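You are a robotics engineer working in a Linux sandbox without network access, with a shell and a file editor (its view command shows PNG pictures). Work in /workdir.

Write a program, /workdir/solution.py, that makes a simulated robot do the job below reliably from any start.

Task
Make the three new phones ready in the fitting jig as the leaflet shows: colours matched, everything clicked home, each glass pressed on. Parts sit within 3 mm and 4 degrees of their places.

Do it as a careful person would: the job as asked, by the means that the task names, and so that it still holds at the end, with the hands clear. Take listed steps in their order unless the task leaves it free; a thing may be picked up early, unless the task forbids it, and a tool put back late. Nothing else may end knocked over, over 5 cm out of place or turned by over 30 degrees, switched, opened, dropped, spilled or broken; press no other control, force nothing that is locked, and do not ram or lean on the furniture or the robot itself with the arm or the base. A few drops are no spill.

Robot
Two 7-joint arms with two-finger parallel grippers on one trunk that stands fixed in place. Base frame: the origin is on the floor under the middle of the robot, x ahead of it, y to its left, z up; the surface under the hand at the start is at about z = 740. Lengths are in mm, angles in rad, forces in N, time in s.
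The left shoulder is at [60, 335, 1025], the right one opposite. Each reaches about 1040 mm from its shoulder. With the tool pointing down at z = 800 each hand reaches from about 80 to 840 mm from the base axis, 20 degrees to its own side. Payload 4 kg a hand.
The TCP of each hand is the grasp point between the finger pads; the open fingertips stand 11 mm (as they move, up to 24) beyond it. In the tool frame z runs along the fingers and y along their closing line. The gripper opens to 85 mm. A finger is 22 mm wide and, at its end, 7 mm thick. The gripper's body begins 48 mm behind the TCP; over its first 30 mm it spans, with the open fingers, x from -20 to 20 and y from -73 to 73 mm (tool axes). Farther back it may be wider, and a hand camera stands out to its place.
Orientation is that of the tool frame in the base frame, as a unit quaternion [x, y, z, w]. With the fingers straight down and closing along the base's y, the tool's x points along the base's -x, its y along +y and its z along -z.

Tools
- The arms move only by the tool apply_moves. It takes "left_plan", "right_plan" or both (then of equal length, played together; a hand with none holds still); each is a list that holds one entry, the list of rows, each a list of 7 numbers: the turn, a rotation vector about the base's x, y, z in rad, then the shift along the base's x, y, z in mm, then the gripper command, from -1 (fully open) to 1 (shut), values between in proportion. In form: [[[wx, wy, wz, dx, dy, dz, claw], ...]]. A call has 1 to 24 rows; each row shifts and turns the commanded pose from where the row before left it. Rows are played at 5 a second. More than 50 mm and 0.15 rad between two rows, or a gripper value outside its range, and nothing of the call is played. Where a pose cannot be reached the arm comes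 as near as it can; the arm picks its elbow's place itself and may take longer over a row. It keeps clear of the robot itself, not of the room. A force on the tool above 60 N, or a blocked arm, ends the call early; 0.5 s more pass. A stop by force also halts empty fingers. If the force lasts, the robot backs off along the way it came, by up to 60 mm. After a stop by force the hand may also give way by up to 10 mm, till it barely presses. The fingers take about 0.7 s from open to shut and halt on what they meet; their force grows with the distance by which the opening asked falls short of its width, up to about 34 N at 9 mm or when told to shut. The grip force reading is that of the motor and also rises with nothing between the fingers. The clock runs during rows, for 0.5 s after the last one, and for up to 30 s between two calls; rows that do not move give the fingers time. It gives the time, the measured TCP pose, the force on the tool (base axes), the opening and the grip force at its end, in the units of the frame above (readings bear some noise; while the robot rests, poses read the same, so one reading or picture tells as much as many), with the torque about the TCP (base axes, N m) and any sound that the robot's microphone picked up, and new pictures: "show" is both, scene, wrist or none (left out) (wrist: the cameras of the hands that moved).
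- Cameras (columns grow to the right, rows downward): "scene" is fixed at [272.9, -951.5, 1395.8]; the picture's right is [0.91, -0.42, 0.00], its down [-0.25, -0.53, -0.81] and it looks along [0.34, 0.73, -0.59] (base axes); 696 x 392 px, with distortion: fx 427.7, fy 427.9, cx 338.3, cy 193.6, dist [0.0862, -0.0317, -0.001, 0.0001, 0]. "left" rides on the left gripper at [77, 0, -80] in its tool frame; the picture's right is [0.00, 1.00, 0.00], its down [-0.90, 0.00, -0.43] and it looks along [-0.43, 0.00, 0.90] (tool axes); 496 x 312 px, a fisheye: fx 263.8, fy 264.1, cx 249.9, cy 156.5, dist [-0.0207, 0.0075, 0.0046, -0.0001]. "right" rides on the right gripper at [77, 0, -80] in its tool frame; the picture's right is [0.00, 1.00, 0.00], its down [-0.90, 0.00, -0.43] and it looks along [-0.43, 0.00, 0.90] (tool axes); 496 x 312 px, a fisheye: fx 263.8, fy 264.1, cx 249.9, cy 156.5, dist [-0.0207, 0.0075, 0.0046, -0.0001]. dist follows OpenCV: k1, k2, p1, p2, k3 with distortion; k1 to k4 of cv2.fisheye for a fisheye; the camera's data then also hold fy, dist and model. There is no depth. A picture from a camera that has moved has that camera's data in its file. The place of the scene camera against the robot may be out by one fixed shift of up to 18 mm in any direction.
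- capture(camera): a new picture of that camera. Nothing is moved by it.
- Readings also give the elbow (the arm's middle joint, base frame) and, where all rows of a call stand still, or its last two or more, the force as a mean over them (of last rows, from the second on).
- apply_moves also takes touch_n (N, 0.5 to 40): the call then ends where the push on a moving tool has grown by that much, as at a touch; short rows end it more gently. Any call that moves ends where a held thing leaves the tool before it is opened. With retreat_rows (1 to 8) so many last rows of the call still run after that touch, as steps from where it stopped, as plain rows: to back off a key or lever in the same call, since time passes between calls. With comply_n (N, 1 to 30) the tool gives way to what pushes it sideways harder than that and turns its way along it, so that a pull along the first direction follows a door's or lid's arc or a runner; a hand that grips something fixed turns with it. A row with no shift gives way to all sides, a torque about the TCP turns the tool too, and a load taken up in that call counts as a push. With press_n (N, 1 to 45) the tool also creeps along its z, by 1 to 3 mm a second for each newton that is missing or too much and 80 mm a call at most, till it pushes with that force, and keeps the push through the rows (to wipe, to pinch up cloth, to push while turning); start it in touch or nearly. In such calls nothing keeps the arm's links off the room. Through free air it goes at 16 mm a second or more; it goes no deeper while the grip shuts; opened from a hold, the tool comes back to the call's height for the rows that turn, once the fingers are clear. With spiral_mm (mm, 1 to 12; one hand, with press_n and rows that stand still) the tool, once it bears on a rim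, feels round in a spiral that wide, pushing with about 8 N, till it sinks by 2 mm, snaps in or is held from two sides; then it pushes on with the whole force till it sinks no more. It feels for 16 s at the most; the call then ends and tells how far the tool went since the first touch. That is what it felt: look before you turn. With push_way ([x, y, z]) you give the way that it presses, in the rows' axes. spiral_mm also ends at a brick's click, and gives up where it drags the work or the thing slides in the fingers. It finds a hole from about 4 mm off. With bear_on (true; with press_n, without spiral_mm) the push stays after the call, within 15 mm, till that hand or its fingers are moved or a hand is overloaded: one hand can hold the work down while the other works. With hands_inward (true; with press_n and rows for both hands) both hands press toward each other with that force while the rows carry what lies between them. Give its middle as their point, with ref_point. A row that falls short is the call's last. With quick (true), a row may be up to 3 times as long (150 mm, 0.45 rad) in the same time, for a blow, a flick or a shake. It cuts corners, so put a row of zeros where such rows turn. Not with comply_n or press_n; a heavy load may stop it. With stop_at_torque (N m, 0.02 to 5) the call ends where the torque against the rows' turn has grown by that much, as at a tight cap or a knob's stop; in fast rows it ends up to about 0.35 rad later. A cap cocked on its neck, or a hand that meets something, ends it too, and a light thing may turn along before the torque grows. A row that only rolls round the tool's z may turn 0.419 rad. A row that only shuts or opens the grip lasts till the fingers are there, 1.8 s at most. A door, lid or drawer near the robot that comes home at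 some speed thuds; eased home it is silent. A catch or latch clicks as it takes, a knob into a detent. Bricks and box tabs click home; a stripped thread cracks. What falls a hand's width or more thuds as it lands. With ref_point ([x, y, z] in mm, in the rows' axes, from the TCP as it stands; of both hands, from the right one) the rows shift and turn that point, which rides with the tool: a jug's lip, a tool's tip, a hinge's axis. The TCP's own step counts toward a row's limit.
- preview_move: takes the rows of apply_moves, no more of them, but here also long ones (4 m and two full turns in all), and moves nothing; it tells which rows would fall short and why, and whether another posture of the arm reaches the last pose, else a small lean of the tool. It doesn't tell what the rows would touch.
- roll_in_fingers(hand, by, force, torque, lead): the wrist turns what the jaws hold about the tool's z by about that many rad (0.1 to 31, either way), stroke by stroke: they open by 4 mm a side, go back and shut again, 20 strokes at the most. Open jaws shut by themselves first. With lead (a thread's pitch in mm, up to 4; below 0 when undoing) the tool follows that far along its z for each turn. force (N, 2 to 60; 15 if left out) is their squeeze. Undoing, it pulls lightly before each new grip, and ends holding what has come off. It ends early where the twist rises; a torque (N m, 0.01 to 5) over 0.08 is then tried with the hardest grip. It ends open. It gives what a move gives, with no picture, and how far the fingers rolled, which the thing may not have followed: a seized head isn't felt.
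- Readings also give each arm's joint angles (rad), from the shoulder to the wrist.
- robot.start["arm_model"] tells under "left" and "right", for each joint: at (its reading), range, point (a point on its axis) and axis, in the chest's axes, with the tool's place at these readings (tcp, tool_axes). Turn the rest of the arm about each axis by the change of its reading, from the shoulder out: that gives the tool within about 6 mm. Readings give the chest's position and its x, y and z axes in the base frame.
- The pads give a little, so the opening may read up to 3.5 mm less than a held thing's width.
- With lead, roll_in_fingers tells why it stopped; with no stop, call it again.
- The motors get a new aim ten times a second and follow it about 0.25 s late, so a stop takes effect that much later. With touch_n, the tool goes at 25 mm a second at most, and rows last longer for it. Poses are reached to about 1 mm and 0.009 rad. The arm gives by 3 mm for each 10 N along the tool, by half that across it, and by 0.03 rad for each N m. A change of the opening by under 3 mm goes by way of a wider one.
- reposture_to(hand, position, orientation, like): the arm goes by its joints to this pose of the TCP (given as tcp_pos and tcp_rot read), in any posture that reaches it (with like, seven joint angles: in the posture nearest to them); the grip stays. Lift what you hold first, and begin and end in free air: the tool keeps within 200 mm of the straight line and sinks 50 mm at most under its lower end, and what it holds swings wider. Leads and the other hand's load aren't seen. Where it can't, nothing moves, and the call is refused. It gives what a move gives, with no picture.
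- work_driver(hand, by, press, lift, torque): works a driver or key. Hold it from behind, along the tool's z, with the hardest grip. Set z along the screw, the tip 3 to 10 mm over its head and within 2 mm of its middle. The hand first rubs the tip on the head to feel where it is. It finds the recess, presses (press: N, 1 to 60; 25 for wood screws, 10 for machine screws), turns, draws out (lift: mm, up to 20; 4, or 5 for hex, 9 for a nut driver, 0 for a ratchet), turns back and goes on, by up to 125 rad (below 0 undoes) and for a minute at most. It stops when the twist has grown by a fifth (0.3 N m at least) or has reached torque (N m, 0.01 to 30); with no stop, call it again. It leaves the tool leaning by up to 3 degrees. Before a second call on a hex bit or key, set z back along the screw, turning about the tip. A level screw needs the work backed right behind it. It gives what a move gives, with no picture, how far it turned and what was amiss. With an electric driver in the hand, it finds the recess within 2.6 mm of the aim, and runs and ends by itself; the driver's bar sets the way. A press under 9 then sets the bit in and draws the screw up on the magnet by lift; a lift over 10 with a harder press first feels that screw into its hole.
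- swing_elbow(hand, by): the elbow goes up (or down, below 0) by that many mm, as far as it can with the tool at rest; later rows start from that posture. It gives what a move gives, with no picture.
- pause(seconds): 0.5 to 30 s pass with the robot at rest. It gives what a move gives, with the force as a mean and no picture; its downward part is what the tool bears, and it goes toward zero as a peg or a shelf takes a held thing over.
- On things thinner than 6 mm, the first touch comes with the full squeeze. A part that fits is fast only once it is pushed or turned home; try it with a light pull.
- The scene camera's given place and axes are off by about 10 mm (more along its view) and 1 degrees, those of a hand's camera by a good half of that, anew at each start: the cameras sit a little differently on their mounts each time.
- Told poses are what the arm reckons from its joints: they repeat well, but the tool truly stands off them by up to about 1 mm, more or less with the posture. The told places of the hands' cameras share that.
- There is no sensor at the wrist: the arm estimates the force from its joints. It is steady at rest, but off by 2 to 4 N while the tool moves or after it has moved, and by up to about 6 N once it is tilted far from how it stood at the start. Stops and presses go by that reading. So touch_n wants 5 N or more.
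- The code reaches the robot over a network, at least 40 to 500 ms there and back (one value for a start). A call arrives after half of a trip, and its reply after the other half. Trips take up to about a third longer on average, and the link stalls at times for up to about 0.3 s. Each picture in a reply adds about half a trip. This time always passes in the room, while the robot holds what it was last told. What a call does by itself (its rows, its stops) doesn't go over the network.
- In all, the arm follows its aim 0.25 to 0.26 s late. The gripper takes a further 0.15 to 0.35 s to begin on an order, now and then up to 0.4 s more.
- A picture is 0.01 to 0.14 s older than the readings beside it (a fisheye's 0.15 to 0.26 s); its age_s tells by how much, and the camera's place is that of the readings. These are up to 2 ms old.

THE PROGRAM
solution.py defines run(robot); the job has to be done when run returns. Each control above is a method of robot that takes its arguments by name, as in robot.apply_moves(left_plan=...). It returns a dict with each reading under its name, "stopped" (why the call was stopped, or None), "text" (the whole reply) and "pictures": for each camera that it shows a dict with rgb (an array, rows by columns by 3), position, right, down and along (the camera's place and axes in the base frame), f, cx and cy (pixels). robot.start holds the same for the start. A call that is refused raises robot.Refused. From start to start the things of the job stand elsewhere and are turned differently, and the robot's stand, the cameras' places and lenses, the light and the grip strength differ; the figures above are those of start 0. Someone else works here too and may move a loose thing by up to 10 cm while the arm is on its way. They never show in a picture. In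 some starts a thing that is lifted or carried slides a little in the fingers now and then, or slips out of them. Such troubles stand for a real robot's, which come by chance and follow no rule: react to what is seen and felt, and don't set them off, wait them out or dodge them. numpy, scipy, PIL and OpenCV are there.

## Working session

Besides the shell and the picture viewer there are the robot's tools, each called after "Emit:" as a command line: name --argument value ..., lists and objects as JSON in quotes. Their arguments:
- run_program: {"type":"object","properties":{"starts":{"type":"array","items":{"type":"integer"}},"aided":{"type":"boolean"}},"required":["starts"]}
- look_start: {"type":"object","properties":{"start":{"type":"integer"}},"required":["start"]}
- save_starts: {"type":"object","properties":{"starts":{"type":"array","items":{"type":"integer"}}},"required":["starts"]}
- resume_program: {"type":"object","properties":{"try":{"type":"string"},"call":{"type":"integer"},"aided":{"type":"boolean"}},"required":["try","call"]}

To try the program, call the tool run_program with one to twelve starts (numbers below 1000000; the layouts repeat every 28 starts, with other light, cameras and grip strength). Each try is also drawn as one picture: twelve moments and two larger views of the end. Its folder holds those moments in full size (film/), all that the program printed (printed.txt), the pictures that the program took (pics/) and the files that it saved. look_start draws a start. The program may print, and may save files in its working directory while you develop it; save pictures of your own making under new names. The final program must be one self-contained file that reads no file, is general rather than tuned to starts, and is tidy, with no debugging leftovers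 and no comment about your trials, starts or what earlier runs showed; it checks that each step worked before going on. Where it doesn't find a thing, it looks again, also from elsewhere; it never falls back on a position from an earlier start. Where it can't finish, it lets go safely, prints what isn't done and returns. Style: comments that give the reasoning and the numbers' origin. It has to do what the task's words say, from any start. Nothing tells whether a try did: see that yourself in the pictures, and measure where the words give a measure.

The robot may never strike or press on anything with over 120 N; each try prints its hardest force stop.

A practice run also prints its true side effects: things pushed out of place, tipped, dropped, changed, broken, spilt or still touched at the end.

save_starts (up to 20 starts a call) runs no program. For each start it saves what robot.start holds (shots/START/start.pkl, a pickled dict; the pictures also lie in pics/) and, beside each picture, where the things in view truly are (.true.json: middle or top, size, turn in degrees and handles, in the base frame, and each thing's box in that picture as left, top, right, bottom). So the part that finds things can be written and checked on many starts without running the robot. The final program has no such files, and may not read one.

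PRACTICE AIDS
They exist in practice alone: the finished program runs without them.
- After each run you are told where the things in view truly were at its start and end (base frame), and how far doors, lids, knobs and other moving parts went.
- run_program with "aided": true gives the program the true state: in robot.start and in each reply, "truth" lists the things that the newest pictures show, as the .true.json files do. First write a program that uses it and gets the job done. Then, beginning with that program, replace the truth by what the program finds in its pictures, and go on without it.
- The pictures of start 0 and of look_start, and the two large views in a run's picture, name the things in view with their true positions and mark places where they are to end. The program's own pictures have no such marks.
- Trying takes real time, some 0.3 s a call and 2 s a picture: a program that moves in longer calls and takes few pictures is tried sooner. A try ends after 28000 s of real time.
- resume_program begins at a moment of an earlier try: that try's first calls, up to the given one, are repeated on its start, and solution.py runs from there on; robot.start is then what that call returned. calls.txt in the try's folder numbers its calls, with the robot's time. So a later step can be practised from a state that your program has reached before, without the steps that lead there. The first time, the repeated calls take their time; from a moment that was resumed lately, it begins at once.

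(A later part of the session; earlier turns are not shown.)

View /workdir/v/m.png

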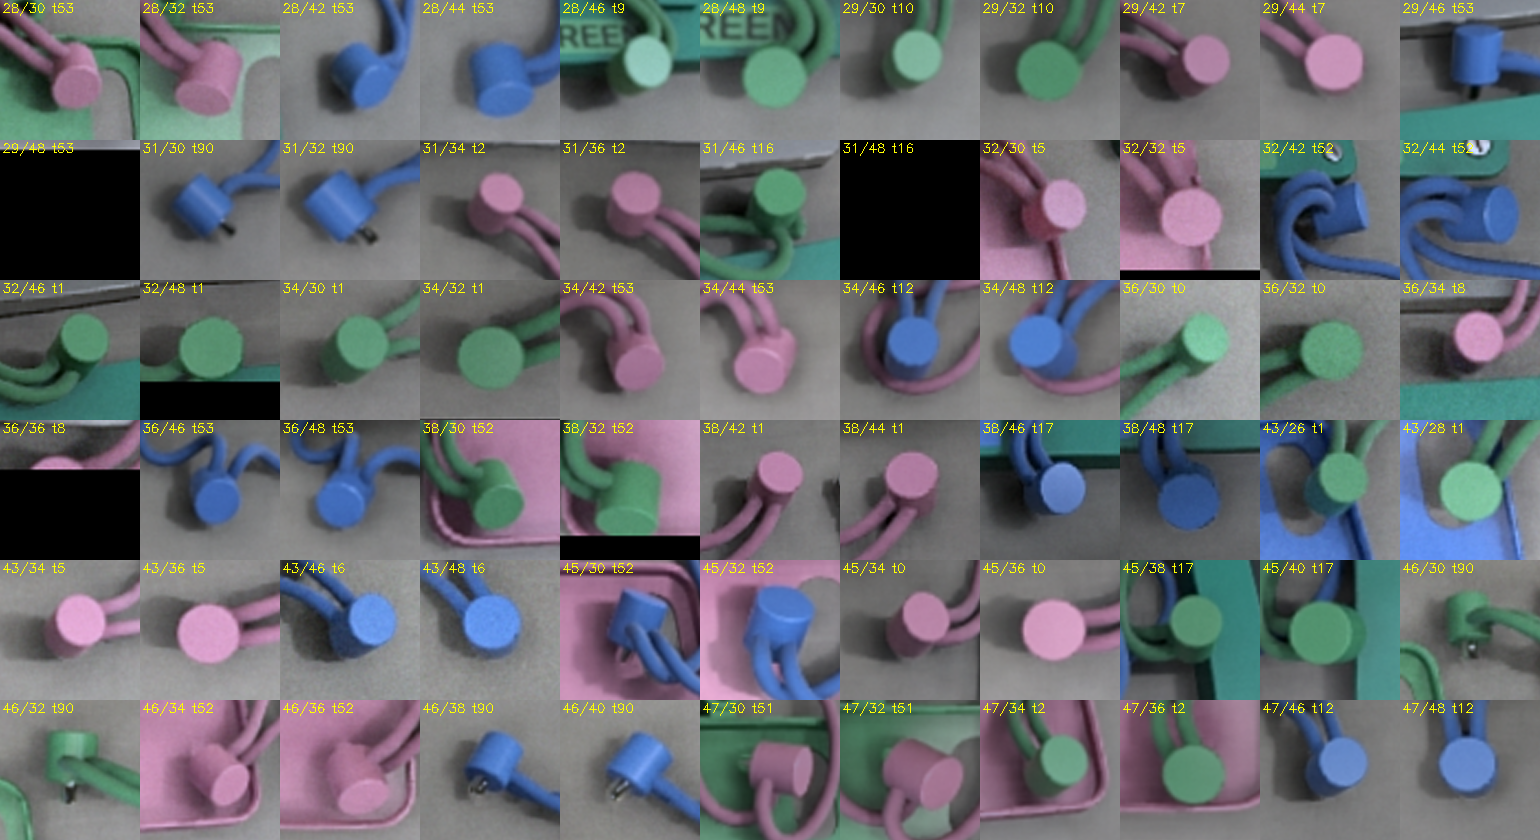

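```bash
cd /workdir && ls -la . src x && wc -l src/* && cat src/a_base.py src/b_hand.py
```

```text
.:
total 144
drwxr-xr-x  9 agent agent  4096 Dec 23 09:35 .
drwxr-xr-x 22 root  root   4096 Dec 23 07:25 ..
-rw-r--r--  1 agent agent   218 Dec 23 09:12 build.py
-rw-r--r--  1 agent agent  2904 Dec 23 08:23 calib0.py
-rw-r--r--  1 agent agent  1633 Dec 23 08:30 geo.py
-rw-r--r--  1 agent agent  2330 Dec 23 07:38 lib0.py
-rw-r--r--  1 agent agent  3483 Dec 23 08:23 lib1.py
-rw-r--r--  1 agent agent   565 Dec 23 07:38 mont.py
drwxr-xr-x  2 agent agent  4096 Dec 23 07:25 pics
-rwxr-xr-x  1 agent agent   188 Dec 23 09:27 pr.sh
-rw-r--r--  1 agent agent   277 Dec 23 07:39 rot.py
drwxr-xr-x 23 agent agent  4096 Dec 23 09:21 runs
drwxr-xr-x 22 agent agent  4096 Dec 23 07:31 shots
-rw-r--r--  1 agent agent 31835 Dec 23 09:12 solution.py
drwxr-xr-x  2 agent agent  4096 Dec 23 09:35 src
drwxr-xr-x  3 agent agent  4096 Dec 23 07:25 start0
-rw-r--r--  1 agent agent   139 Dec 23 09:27 t1.py
-rw-r--r--  1 agent agent   919 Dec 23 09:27 t2.py
-rw-r--r--  1 agent agent  1769 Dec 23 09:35 t3.py
-rw-r--r--  1 agent agent   637 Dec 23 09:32 t4.py
-rw-r--r--  1 agent agent  1586 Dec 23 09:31 t5.py
-rw-r--r--  1 agent agent   410 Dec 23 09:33 t6.py
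-rw-r--r--  1 agent agent  1274 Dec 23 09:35 t7.py
-rw-r--r--  1 agent agent   947 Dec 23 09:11 t_col.py
-rw-r--r--  1 agent agent  1054 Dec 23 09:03 t_mask.py
-rw-r--r--  1 agent agent   817 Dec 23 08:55 tt.py
drwxr-xr-x  2 agent agent  4096 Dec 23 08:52 v
drwxr-xr-x  2 agent agent  4096 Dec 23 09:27 x

src:
total 60
drwxr-xr-x 2 agent agent  4096 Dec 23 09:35 .
drwxr-xr-x 9 agent agent  4096 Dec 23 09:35 ..
-rw-r--r-- 1 agent agent  3803 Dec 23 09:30 a_base.py
-rw-r--r-- 1 agent agent 10748 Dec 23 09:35 b_hand.py
-rw-r--r-- 1 agent agent 11900 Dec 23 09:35 c_view.py
-rw-r--r-- 1 agent agent  3339 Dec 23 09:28 d_jig.py
-rw-r--r-- 1 agent agent  8013 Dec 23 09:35 e_parts.py
-rw-r--r-- 1 agent agent  8649 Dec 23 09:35 f_buttons.py

x:
total 20
drwxr-xr-x 2 agent agent 4096 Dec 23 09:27 .
drwxr-xr-x 9 agent agent 4096 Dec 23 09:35 ..
-rw-r--r-- 1 agent agent 2368 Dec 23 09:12 collect.py
-rw-r--r-- 1 agent agent 1736 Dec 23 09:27 dev.py
-rw-r--r-- 1 agent agent 2269 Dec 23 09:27 load.py
  123 src/a_base.py
  234 src/b_hand.py
  247 src/c_view.py
   74 src/d_jig.py
  159 src/e_parts.py
  156 src/f_buttons.py
  993 total
"""Make three phones ready in the fitting jig, in the order of the leaflet.

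The leaflet's steps: cases into the bays of their colour (eyelet away from the
robot), phones into the cases, bumpers onto the phones, glasses into the bumpers,
and each strap's button into the eyelet of the case of its colour.

Everything is found with the hand cameras, whose mounts are first calibrated on
the jig. Each part is looked at right before it is gripped, again in the fingers
before it is set down, and once more after it has been let go.

Lengths are in mm, angles in rad, forces in N. Sizes of things were measured in
close pictures and by touch; those of the robot come from its description.
"""
from dataclasses import dataclass, replace
from functools import cached_property
from itertools import product

import cv2
import numpy as np
from scipy.spatial.transform import Rotation

TABLE = 740.0
X, Y, Z = np.eye(3)


class Setback(Exception):
    """A step did not work out; the caller looks again and tries anew."""


# ---------------------------------------------------------------- geometry

def unit(v):
    return v / np.maximum(np.linalg.norm(v, axis=-1, keepdims=True), 1e-9)


def turn(vector):
    return Rotation.from_rotvec(vector).as_matrix()


def wrap(angle):
    return (angle + np.pi) % (2 * np.pi) - np.pi


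def heading(angle):
    return np.array([np.cos(angle), np.sin(angle), 0.0])


def swing(a, b):
    """The shortest rotation vector that takes direction a to direction b."""
    axis = np.cross(a, b)
    return unit(axis) * np.arctan2(np.linalg.norm(axis), a @ b)


def angle_between(a, b):
    return float(np.linalg.norm(swing(a, b)))


def flat_distance(a, b):
    return np.linalg.norm((np.asarray(a) - b)[..., :2], axis=-1)


@dataclass
class Pose:
    """A frame: its origin p and its axes, the columns of R."""
    p: np.ndarray
    R: np.ndarray

    @staticmethod
    def level(x, y, z, yaw=0.0):
        return Pose(np.array([x, y, z], float), turn(Z * yaw))

    def __matmul__(self, other):
        return Pose(self.place(other.p), self.R @ other.R)

    def place(self, points):
        return np.asarray(points, float) @ self.R.T + self.p

    def local(self, points):
        return (np.asarray(points, float) - self.p) @ self.R

    def inverse(self):
        return Pose(-self.p @ self.R, self.R.T)

    def shifted(self, by):
        return Pose(self.p + by, self.R)

    def raised(self, by):
        return self.shifted(Z * by)

    def varied(self, six):
        """Shifted (mm) and turned (mrad) along its own axes."""
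        return self @ Pose(np.asarray(six[:3], float), turn(np.asarray(six[3:6]) / 1000))

    def reversed(self):
        return Pose(self.p, self.R @ turn(Z * np.pi))

    @property
    def yaw(self):
        return float(np.arctan2(self.R[1, 0], self.R[0, 0]))

    @property
    def tilt(self):
        return angle_between(Z, self.R[:, 2])


def rounded_outline(length, width, radius, step):
    """Points about `step` apart round a rounded rectangle, and their outward normals."""
    a, b = length / 2 - radius, width / 2 - radius
    points, normals = [], []
    for k, corner in enumerate([(a, b), (-a, b), (-a, -b), (a, -b)]):
        corner = np.array([*corner, 0.0])
        count = max(1, round(radius * np.pi / 2 / step))
        for t in (np.arange(count) + 0.5) / count:
            normals.append(heading((k + t) * np.pi / 2))
            points.append(corner + radius * normals[-1])
        side = 2 * (b if k % 2 else a)
        count = round(side / step)
        for t in (np.arange(count) + 0.5) / max(count, 1):
            normals.append(heading((k + 1) * np.pi / 2))
            points.append(corner + radius * normals[-1] + t * side * heading((k + 2) * np.pi / 2))
    return np.array(points), np.array(normals)


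# ---------------------------------------------------------------- the hands

DOWN = np.diag([-1.0, 1.0, -1.0])      # fingers down, closing along y, camera toward the robot
CAMERA_IN_TOOL = np.array([77.0, 0.0, -80.0])
OPEN = 85.0
REST = np.zeros(6)                     # a row that stands still
FINGER_HALF = 11.0
# Link lengths, from the joint axes in the arm's model. Stretched, the first two make 735;
# the arm stops a little before that, and its force estimate needs a bent elbow.
UPPER_ARM, FOREARM, WRIST_TO_TCP = 421.0, 314.5, 309.5
WRIST_SPAN = (300.0, 712.0)
WRIST_BEND = 1.95                      # the sixth joint ends at 2.04
WRIST_ROLL = 3.35                      # the last joint ends at 3.05; the elbow's swing adds to it


def tip_reach(opening):
    """How far the fingertips stand beyond the TCP; they swing out as they shut."""
    return float(np.interp(opening, [0, 14, 28, 40, 50, 62, 75, 85],
                           [23.9, 24.2, 23.6, 22.4, 20.8, 18.2, 14.6, 11.0]))


def hand_hull(opening):
    """Points round the fingers, the gripper's body and the camera, in the tool frame."""
    inner, tip = opening / 2, tip_reach(opening)
    corners = [(x, y, z) for x in (-FINGER_HALF, 0, FINGER_HALF)
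               for y, z in ((inner, tip), (inner + 7, tip), (inner + 14, tip - 12))]
    corners += [(x * end, y, z) for end in (1, -1)
                for x, y, z in ((18, inner + 32, tip - 45), (20, 73, -48), (40, 73, -80), (48, 48, -130))]
    corners += [(98, 25, -65), (65, 25, -60)]
    return np.array([(x, y * side, z) for x, y, z in corners for side in (1, -1)], float)


def tool_axes(yaw, lean=(0.0, 0.0, 0.0)):
    return turn(lean) @ turn(Z * yaw) @ DOWN


def yaw_and_lean(axes):
    """The inverse of tool_axes."""
    lean = swing(-Z, axes[:, 2])
    upright = turn(-lean) @ axes @ DOWN
    return float(np.arctan2(upright[1, 0], upright[0, 0])), lean


class Hand:
    """One arm. It keeps the commanded pose, since every row counts on from that."""

    def __init__(self, robot, side):
        self.robot, self.side = robot, side
        self.sign = 1 if side == "left" else -1
        self.shoulder = np.array([60.0, 335.0 * self.sign, 1025.0])
        self.reading = robot.start
        self.mount = np.zeros(6)       # the camera's offset from its told place, mm and mrad
        self.white = None              # the table's colour as this camera shows it
        self.leaflet = None            # the middle of the leaflet's foot, once that is known
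        self.jig = None                # the jig as this arm reckons it; its own errors cancel
        self.opening = OPEN
        self.heard = ""
        self.resync()

    # -- readings

    @property
    def pose(self):
        return Pose(np.array(self.reading[f"{self.side}_tcp_pos"], float),
                    Rotation.from_quat(self.reading[f"{self.side}_tcp_rot"]).as_matrix())

    @property
    def width(self):
        return float(self.reading[f"{self.side}_gripper_width"])

    def resync(self):
        """Take the measured pose for the commanded one; true in free air only."""
        self.aim = self.pose
        last_joint = self.reading[f"{self.side}_joint angles"][6]
        rough = self.bearing(self.aim.p) + self.sign * (np.pi - last_joint)
        self.yaw = rough + wrap(yaw_and_lean(self.aim.R)[0] - rough)    # whole turns included

    def listen(self):
        """What the microphone has picked up since it was last asked."""
        heard, self.heard = self.heard, ""
        return heard

    def look(self):
        return View(self.robot.capture(camera=self.side)["pictures"][self.side], self)

    # -- what the arm can reach

    def bearing(self, point):
        return float(np.arctan2(*(point - self.shoulder)[1::-1]))

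    def wrist(self, pose):
        """Shoulder-to-wrist distance, wrist bend and wrist roll with the elbow up."""
        axis = pose.R[:, 2]
        span = pose.p - WRIST_TO_TCP * axis - self.shoulder
        length = np.linalg.norm(span)
        along = (UPPER_ARM ** 2 - FOREARM ** 2 + length ** 2) / (2 * length)
        up = unit(Z - span * span[2] / length ** 2)
        elbow = span / length * along + up * np.sqrt(max(UPPER_ARM ** 2 - along ** 2, 0.0))
        hinge = np.cross(span - elbow, axis) @ pose.R
        roll = np.arctan2(-self.sign * hinge[0], -hinge[1])
        return length, angle_between(span - elbow, axis), roll

    def reaches(self, pose):
        length, bend, _ = self.wrist(pose)
        # Near zero bend the wrist's joints line up and would have to spin round.
        return WRIST_SPAN[0] < length < WRIST_SPAN[1] and 0.3 < bend < WRIST_BEND

    def leaflet_gap(self, pose, opening=OPEN):
        """The room left between the hand and the leaflet: 420 wide, leaning back 0.54 in 1."""
        if self.leaflet is None:
            return np.inf
        q = self.leaflet.local(pose.place(hand_hull(opening)))
        return np.maximum((0.54 * q[:, 2] - q[:, 0]) / np.hypot(1, 0.54), abs(q[:, 1]) - 212).min()

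    def drawn_in(self, pose):
        """The pose, moved toward the shoulder till it is in reach and off the leaflet."""
        inward = -heading(self.bearing(pose.p))
        while ((self.wrist(pose)[0] > WRIST_SPAN[1] - 1 or self.leaflet_gap(pose, self.opening) < 12)
               and flat_distance(pose.p, self.shoulder) > 300):
            pose = pose.shifted(3 * inward)
        return pose

    def wound_yaw(self, pose):
        """The pose's yaw, with as many whole turns as keep the last joint in its range."""
        yaw = yaw_and_lean(pose.R)[0]
        middle = self.bearing(pose.p) + self.sign * np.pi
        middle += wrap(yaw + self.sign * self.wrist(pose)[2] - middle)
        return yaw if abs(yaw - middle) < WRIST_ROLL else middle + wrap(yaw - middle)

    def easy_yaw(self, point):
        """The yaw nearest to zero that leaves the last joint short of its end."""
        return self.sign * max(0.0, self.sign * self.bearing(point) + 0.15)

    # -- moves

    def play(self, rows, **options):
        """Play rows of (turn, shift) with the present opening, 24 to a call."""
        claw = 1 - 2 * self.opening / OPEN
        for first in range(0, len(rows), 24):
            plan = [[*map(float, row), claw] for row in rows[first:first + 24]]
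            self.reading = self.robot.apply_moves(**{f"{self.side}_plan": [plan]}, **options)
            self.heard += "".join(line for line in self.reading["text"].splitlines()
                                  if line.startswith("heard"))
            if self.reading["stopped"]:
                break
        return self.reading["stopped"]

    def rows_to(self, goal, step, yaw=None):
        """Rows from the commanded pose to goal; yaw and lean change evenly."""
        start, short_way = self.aim, yaw_and_lean(goal.R)[0]
        near = self.yaw if yaw is None else yaw
        yaw = near + wrap(short_way - near)
        lean_from, lean_to = yaw_and_lean(start.R)[1], yaw_and_lean(goal.R)[1]
        turning = np.hypot(yaw - self.yaw, np.linalg.norm(lean_to - lean_from))
        count = int(np.ceil(max(np.linalg.norm(goal.p - start.p) / step, turning / 0.125, 1)))
        rows, before = [], start.R
        for t in np.arange(1, count + 1) / count:
            axes = tool_axes(self.yaw + t * (yaw - self.yaw), lean_from + t * (lean_to - lean_from))
            rows.append([*Rotation.from_matrix(axes @ before.T).as_rotvec(), *(goal.p - start.p) / count])
            before = axes
        self.aim, self.yaw = goal, yaw
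        return rows

    def glide(self, rows):
        """Play rows through free air, and check that the hand got there."""
        stopped = self.play(rows)
        miss = self.aim.inverse() @ self.pose
        self.resync()
        if stopped or np.linalg.norm(miss.p) > 5 or Rotation.from_matrix(miss.R).magnitude() > 0.04:
            raise Setback(f"the {self.side} hand fell short of its goal ({stopped})")

    def move(self, goal, step=45.0):
        """A short straight move."""
        self.glide(self.rows_to(goal, step) + [REST])

    def travel(self, goal, height):
        """Up to `height` if the hand is lower, across while it turns, and down to the goal.

        The arm follows 0.25 s late, so it rests for a row at each corner.
        """
        rows = []
        if self.aim.p[2] < height - 5:
            rows += self.rows_to(self.drawn_in(self.aim.raised(height - self.aim.p[2])), 30) + [REST]
        above = self.drawn_in(goal.raised(height - goal.p[2])) if goal.p[2] < height - 5 else goal
        rows += self.rows_to(above, 45, self.wound_yaw(goal)) + [REST]
        if above is not goal:
            rows += self.rows_to(goal, 30) + [REST]
        self.glide(rows)

    def set_opening(self, opening):
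        self.opening = opening
        self.play([REST])
        return self.width

    def descend(self, goal, touch=6.0, step=1.5):
        """Creep to goal till something is touched. Gives how much of the way was left."""
        way = unit(goal.p - self.aim.p)
        if self.play(self.rows_to(goal, step), touch_n=touch):
            self.aim = goal.shifted(way * ((self.pose.p - goal.p) @ way))
        return float((goal.p - self.pose.p) @ way)

    def press(self, force, rows=5, **options):
        """Push straight down. The command ends deep in the work: lift, then resync."""
        self.play([REST] * rows, press_n=force, push_way=[0, 0, -1], **options)

    def lift(self, by):
        """Straight up from wherever a press or a stop has left the hand."""
        count = int(np.ceil(by / 20))
        self.play([[0, 0, 0, 0, 0, by / count]] * count + [REST])
        self.resync()

    def park(self):
        """Out to its own side, clear of the other arm's work."""
        spot = np.array([360.0, 520.0 * self.sign, 1000.0])
        if np.linalg.norm(self.aim.p - spot) > 10:
            self.travel(Pose(spot, tool_axes(self.easy_yaw(spot))), 900.0)

    def view_pose(self, target, height, back=0.3, aside=0.0, yaw=None):
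        """A pose with the camera `height` over target, and back * height short of it.

        With the fingers straight down the camera looks 0.44 rad ahead, and what lies
        between -0.15 and 0.6 rad is clear of the fingers. For far things the tool leans.
        """
        yaw = self.easy_yaw(target) if yaw is None else yaw
        outward = heading(self.bearing(target))
        for lean in (0.0, 0.08, 0.16, 0.24):
            camera = target + height * (Z - back * heading(yaw) + aside * heading(yaw + np.pi / 2) - lean * outward)
            axes = tool_axes(yaw, lean * np.cross(outward, Z))
            pose = Pose(camera - axes @ CAMERA_IN_TOOL, axes)
            if self.reaches(pose):
                break
        return self.drawn_in(pose)
```

```bash
cd /workdir && cat src/c_view.py src/d_jig.py
```

```text
# ---------------------------------------------------------------- pictures

# Hue as a direction in the plane of log(red/green) and log(blue/green), with the table's
# colour at the origin: (middle, half the range), read off histograms of the pictures.
HUES = {"pink": (0.55, 0.45), "blue": (2.35, 0.40), "teal": (3.22, 0.26),
        "green": (3.85, 0.36), "orange": (5.7, 0.62)}
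COLOURS = ("pink", "blue", "green")


def sample(image, uv):
    """Bilinear values of an image at pixel positions of any shape."""
    flat = uv.reshape(-1, 2).astype(np.float32)
    padded = np.concatenate([flat, np.zeros((-len(flat) % 512, 2), np.float32)]).reshape(-1, 512, 2)
    values = cv2.remap(image, padded, None, cv2.INTER_LINEAR, borderMode=cv2.BORDER_CONSTANT)
    return values.reshape(-1, *image.shape[2:])[:len(flat)].reshape(uv.shape[:-1] + image.shape[2:])


def ramp(value, zero, one):
    return np.clip((value - zero) / (one - zero), 0, 1).astype(np.float32)


class View:
    """A hand camera's picture, with the pose and the opening of the hand that took it."""

    def __init__(self, picture, hand):
        self.picture, self.hand = picture, hand
        self.tool, self.opening = hand.pose, hand.width
        u, _, v = np.linalg.svd(np.array([picture[k] for k in ("right", "down", "along")], float).T)
        self.told = Pose(np.array(picture["position"], float), u @ v)
        self.features, self.cameras = {}, {}

    @property
    def camera(self):
        key = self.hand.mount.tobytes()
        if key not in self.cameras:
            self.cameras = {key: self.told.varied(self.hand.mount)}
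        return self.cameras[key]

    def project(self, points, camera=None):
        """Pixels of points, by the fisheye model of OpenCV."""
        q = (camera or self.camera).local(points)
        off_axis = np.hypot(q[..., 0], q[..., 1]) + 1e-9
        theta = np.minimum(np.arctan2(off_axis, q[..., 2]), 1.5)
        lens = self.picture
        scale = theta * np.polyval([*lens["dist"][3::-1], 1.0], theta ** 2) / off_axis
        return q[..., :2] * scale[..., None] * [lens["f"], lens["fy"]] + [lens["cx"], lens["cy"]]

    @cached_property
    def clear(self):
        """1 where the picture shows the room, 0 on its border and on the hand's own fingers."""
        mask = np.zeros(self.picture["rgb"].shape[:2], np.float32)
        mask[3:-3, 3:-3] = 1
        inner, tip = self.opening / 2, tip_reach(self.opening)
        finger = [(12, inner - 1, tip + 1), (12, inner + 9, tip + 1), (12, inner + 17, tip - 10),
                  (14, inner + 20, tip - 40), (12, inner - 1, tip - 40)]
        links = [(18, max(inner - 6, 0), tip - 40), (18, inner + 28, tip - 39), (18, inner + 40, tip - 60),
                 (18, 66, -70), (18, max(inner - 30, 0), -70)]
        for solid, side in product((finger, links), (1, -1)):
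            corners = [(x * end, y * side, z) for x, y, z in solid for end in (1, -1)]
            hull = cv2.convexHull(self.project(self.tool.place(corners)).round().astype(np.int32))
            cv2.fillConvexPoly(mask, hull, 0.0)
        return mask

    @cached_property
    def rgb(self):
        """The picture with the table's colour as (1, 1, 1); the 4 tames the grain in the dark."""
        smooth = cv2.GaussianBlur(self.picture["rgb"].astype(np.float32), (0, 0), 0.6)
        return ((smooth + 4) / (self.hand.white + 4)).astype(np.float32)

    @cached_property
    def chroma(self):
        """Saturation and hue. Shade scales all three channels alike and so changes neither."""
        log = np.log(self.rgb)
        red, blue = log[..., 0] - log[..., 1], log[..., 2] - log[..., 1]
        return np.hypot(red, blue), np.arctan2(blue, red)

    def feature(self, name):
        """An image that is high on things of that colour; "light" and "dark" are log brightness."""
        if name not in self.features:
            saturation, hue = self.chroma
            if name in HUES:
                middle, half = HUES[name]
                image = (ramp(saturation, 0.14, 0.34) * ramp(abs(wrap(hue - middle)), half + 0.1, half - 0.1)
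                         * ramp(self.rgb.max(2), 0.15, 0.25))
            elif name == "pad":
                image = 1 - ramp(saturation, 0.2, 0.8)
            else:
                image = np.log(self.rgb.mean(2)) * {"light": 1, "dark": -1}[name]
            self.features[name] = image
        return self.features[name]

    def chart(self, name, points):
        """A feature at points in the room, and whether the camera has a fair view of them."""
        uv, eye = self.project(points), self.camera.p
        steep = flat_distance(points, eye) < 1.6 * (eye[2] - points[..., 2])
        return sample(self.feature(name), uv), steep & (sample(self.clear, uv) > 0.99)

    def table_colour(self):
        """The commonest colour of the picture: a median, drawn to the pixels of like hue."""
        pixels = self.picture["rgb"][self.clear > 0] + 4.0
        white = np.median(pixels, axis=0)
        for limit in (0.3, 0.15, 0.08):
            white = np.median(pixels[np.ptp(np.log(pixels / white), axis=1) < limit], axis=0)
        return white - 4


class Survey:
    """Several pictures as one: each point is taken from the nearest camera that sees it."""

    def __init__(self, views):
        self.views = views

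    def chart(self, name, points):
        values, seen = map(np.array, zip(*(view.chart(name, points) for view in self.views)))
        distances = np.array([np.linalg.norm(points - view.camera.p, axis=-1) for view in self.views])
        nearest = np.where(seen, distances, np.inf).argmin(0)
        return np.take_along_axis(values, nearest[None], 0)[0], seen.any(0)


def level_grid(centre, half_x, half_y, step):
    """Points of a level plane through centre, rows along x and columns along y."""
    xs, ys = np.arange(-half_x, half_x + 1e-6, step), np.arange(-half_y, half_y + 1e-6, step)
    return np.stack(np.broadcast_arrays(xs[:, None], ys[None, :], 0.0), axis=-1) + centre


# ---------------------------------------------------------------- fitting edges

@dataclass
class Edge:
    """Points along an edge of a thing, in its own frame; the normals point outward.

    The feature is high on the inner side, or, with `line`, only on the edge itself.
    """
    feature: str
    points: np.ndarray
    normals: np.ndarray
    tangents: np.ndarray = None        # level edges need none
    line: bool = False
    least: float = 0.25                # the smallest step of the feature that counts

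    def __post_init__(self):
        if self.tangents is None:
            self.tangents = np.cross(Z, self.normals)

    def only(self, keep):
        return replace(self, points=self.points[keep], normals=self.normals[keep], tangents=self.tangents[keep])


def wall_edge(feature, points, normals, height, eye, **more):
    """An upright wall's silhouette: its foot where the eye sees the wall, else its rim."""
    hidden = ((eye - points) * normals).sum(1) < 0
    return Edge(feature, points + height * hidden[:, None] * Z, normals, **more)


def box_edge(feature, low, high, eye, step):
    """A box's silhouette: the edges between a face that the eye sees and one that it doesn't."""
    ends, axes, found = np.array([low, high], float), np.eye(3), []
    for k, p, q in product(range(3), (0, 1), (0, 1)):
        i, j = (k + 1) % 3, (k + 2) % 3
        faces = (2 * p - 1) * axes[i], (2 * q - 1) * axes[j]
        corner = ends[p, i] * axes[i] + ends[q, j] * axes[j]
        if ((eye - corner) @ faces[0] > 0) != ((eye - corner) @ faces[1] > 0):
            found += [(corner + t * axes[k], unit(faces[0] + faces[1]), axes[k])
                      for t in np.arange(ends[0, k] + step, ends[1, k] - step / 2, step)]
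    return Edge(feature, *np.array(found).transpose(1, 0, 2))


@dataclass
class Matches:
    """Points of an edge, and where a picture shows it across each of them."""
    view: View
    points: np.ndarray
    target: np.ndarray
    across: np.ndarray
    found: np.ndarray
    visible: np.ndarray

    def misses(self, pose, camera=None):
        return ((self.view.project(pose.place(self.points), camera) - self.target) * self.across).sum(1)


def match_edge(view, edge, pose, radius):
    """Search the picture across an edge, `radius` pixels each way from where it is expected."""
    uv, ahead, outside = view.project(pose.place([edge.points, edge.points + 0.5 * edge.tangents,
                                                  edge.points + 0.5 * edge.normals]))
    along = unit(ahead - uv)
    across = along[:, ::-1] * [-1, 1]
    across *= np.sign(((outside - uv) * across).sum(1))[:, None]
    steps = np.arange(-radius - 3, radius + 3.1, 0.5)
    spots = (uv[:, None, None] + steps[:, None, None] * across[:, None, None]
             + np.array([-1.0, 0.0, 1.0])[:, None] * along[:, None, None])
    profile = sample(view.feature(edge.feature), spots).mean(2)
    clear = cv2.erode(sample(view.clear, spots[:, :, 1]), np.ones((1, 9))) > 0.99
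    if edge.line:
        # Of two clear lines the nearer one wins, not the brighter one.
        rise = profile - np.maximum(np.roll(profile, 4, 1), np.roll(profile, -4, 1))
        strength = np.minimum(rise, 2.5 * edge.least) + 0.2 * edge.least * np.tanh(5 * rise)
    else:
        rise = np.roll(profile, 3, 1) - np.roll(profile, -3, 1)
        strength = np.minimum(rise, 4 * edge.least) + 0.1 * rise
    score = strength * clear * (abs(steps) <= radius) * (1 - 0.4 * (steps / radius) ** 2)
    rows, best = np.arange(len(uv)), score.argmax(1).clip(6, len(steps) - 7)
    # The features are not linear in the light, so the edge's exact place is taken from the
    # colours themselves: the middle of their change from the inner side to the outer one.
    colours = sample(view.rgb, spots).mean(2)[rows[:, None], best[:, None] + np.arange(-5, 6)]
    if edge.line:
        grey = colours.mean(2)[:, 1:-1]
        weight = np.maximum(grey - np.maximum(grey[:, :1], grey[:, -1:]), 0)
    else:
        change = (colours[:, 2:] - colours[:, :-2]) * unit(colours[:, 8] - colours[:, 2])[:, None]
        weight = np.maximum(change.sum(2), 0) ** 2
    offset = steps[best] + (weight @ np.arange(-2, 2.1, 0.5)) / (weight.sum(1) + 1e-9)
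    return Matches(view, edge.points, uv + offset[:, None] * across, across,
                   score[rows, best] > edge.least, clear[:, len(steps) // 2])


def robust_step(misses, spread, start, tolerance):
    """Parameters that make misses(parameters) small, drawn toward zero by their spread."""
    value, spread = np.array(start, float), np.asarray(spread, float)
    for _ in range(4):
        now = misses(value)
        slopes = np.stack([(misses(value + 0.1 * axis) - now) / 0.1 for axis in np.eye(len(value))], 1)
        weights = 1 / (1 + (now / tolerance) ** 2) ** 2
        normal = slopes.T @ (slopes * weights[:, None]) + np.diag(spread ** -2)
        value -= np.linalg.solve(normal, slopes.T @ (weights * now) + value * spread ** -2)
    return value


def fit_edges(thing, guess, views, spread, radii=(10, 6, 3, 2)):
    """The pose near guess at which a thing's edges lie on those in the pictures, and the share
    of their visible points that do. `spread` tells how far it may be off on each of its axes."""
    change = np.zeros(6)
    for radius in radii:
        now = guess.varied(change)
        matches = [match_edge(view, edge, now, radius)
                   for view in views for edge in thing.edges(now.local(view.camera.p))]

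        def misses(six):
            pose = guess.varied(six)
            return np.concatenate([m.misses(pose)[m.found] for m in matches])

        change = robust_step(misses, spread, change, 0.5 * radius)
    visible = sum(m.visible.sum() for m in matches)
    total = sum(len(m.points) for m in matches)
    return guess.varied(change), (abs(misses(change)) < 1.0).sum() / max(visible, 0.5 * total)


# ---------------------------------------------------------------- the jig

JIG_TOP = TABLE + 12
JIG_SIZE = (173.0, 305.0)
BAYS = (100.0, 0.0, -100.0)            # their middles along the jig's y


def pad_edge():
    """The straight parts of the three dark pads' edges, clear of the corner brackets."""
    points, normals = rounded_outline(124, 60, 0.1, 3.5)
    free = (abs(points[:, 0]) < 39) | (abs(points[:, 1]) < 15)
    return Edge("pad", np.concatenate([points[free] + y * Y for y in BAYS]),
                np.tile(normals[free], (3, 1)))


def find_jig(view):
    """The jig's rough pose from its teal plate, if the picture shows all of it."""
    step = 2.0
    grid = level_grid([600, 0, JIG_TOP], 300, 450, step)
    teal, seen = view.chart("teal", grid)
    plate = cv2.morphologyEx(((teal > 0.5) & seen).astype(np.uint8), cv2.MORPH_CLOSE, np.ones((5, 5)))
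    plate = cv2.morphologyEx(plate, cv2.MORPH_OPEN, np.ones((4, 4)))
    for contour in cv2.findContours(plate, cv2.RETR_EXTERNAL, cv2.CHAIN_APPROX_SIMPLE)[0]:
        (x, y), sides, degrees = cv2.minAreaRect(contour[..., ::-1].copy())
        if np.allclose(np.sort(sides) * step, JIG_SIZE, rtol=0.12):
            yaw = np.radians(degrees + 90 * (sides[0] > sides[1]))
            return Pose.level(*(grid[0, 0] + step * np.array([x, y, 0])), wrap(2 * yaw) / 2)
    return None


def fit_mount(hand, jig, views):
    """Solve for the camera's mount and the jig's place together.

    Shifted views fix the mount's turn, turned views its shift; the jig's known height
    fixes the rest. Gives the share of the pads' edges that the result explains.
    """
    pads, value = pad_edge(), np.zeros(9)

    def posed(value):
        return jig.varied([*value[6:8], 0, 0, 0, value[8]])

    # The first picture, from high up, gave the jig; it settles before the others join.
    for count, radius in [(1, 8), (1, 4), (99, 16), (99, 12), (99, 8), (99, 5), (99, 3), (99, 2), (99, 2)]:
        matches = [match_edge(view, pads, posed(value), radius) for view in views[:count]]

        def misses(value):
            return np.concatenate([m.misses(posed(value), m.view.told.varied(value[:6]))[m.found]
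                                   for m in matches])

        value = robust_step(misses, [4, 4, 8, 8, 8, 8, 10, 10, 30], value, 0.5 * radius)
        hand.mount = value[:6]
    hand.jig = posed(value)
    return (abs(misses(value)) < 1.0).sum() / max(sum(m.visible.sum() for m in matches), 1)


def calibrate(hand):
    """Find the jig and, from pictures all round it, how the camera sits on this hand."""
    for x, y in ((590, -30), (590, 150), (590, -200), (470, 0), (700, 0)):
        hand.travel(hand.view_pose(np.array([x, y, JIG_TOP]), 330), 920)
        views = [hand.look()]
        hand.white = views[0].table_colour()
        jig = find_jig(views[0])
        if jig is None:
            continue
        target = jig.place([0, 30 * hand.sign, 0])
        for yaw, height, aside in ((0, 170, 0.35), (0, 140, -0.2), (1.0, 190, 0), (2.1, 190, 0),
                                   (np.pi, 150, 0.3), (np.pi, 180, -0.3)):
            hand.travel(hand.view_pose(target, height, 0.3, aside, hand.sign * yaw), 800)
            views.append(hand.look())
        if fit_mount(hand, jig, views) > 0.6:
            return
    raise Setback("the jig was not found")
```

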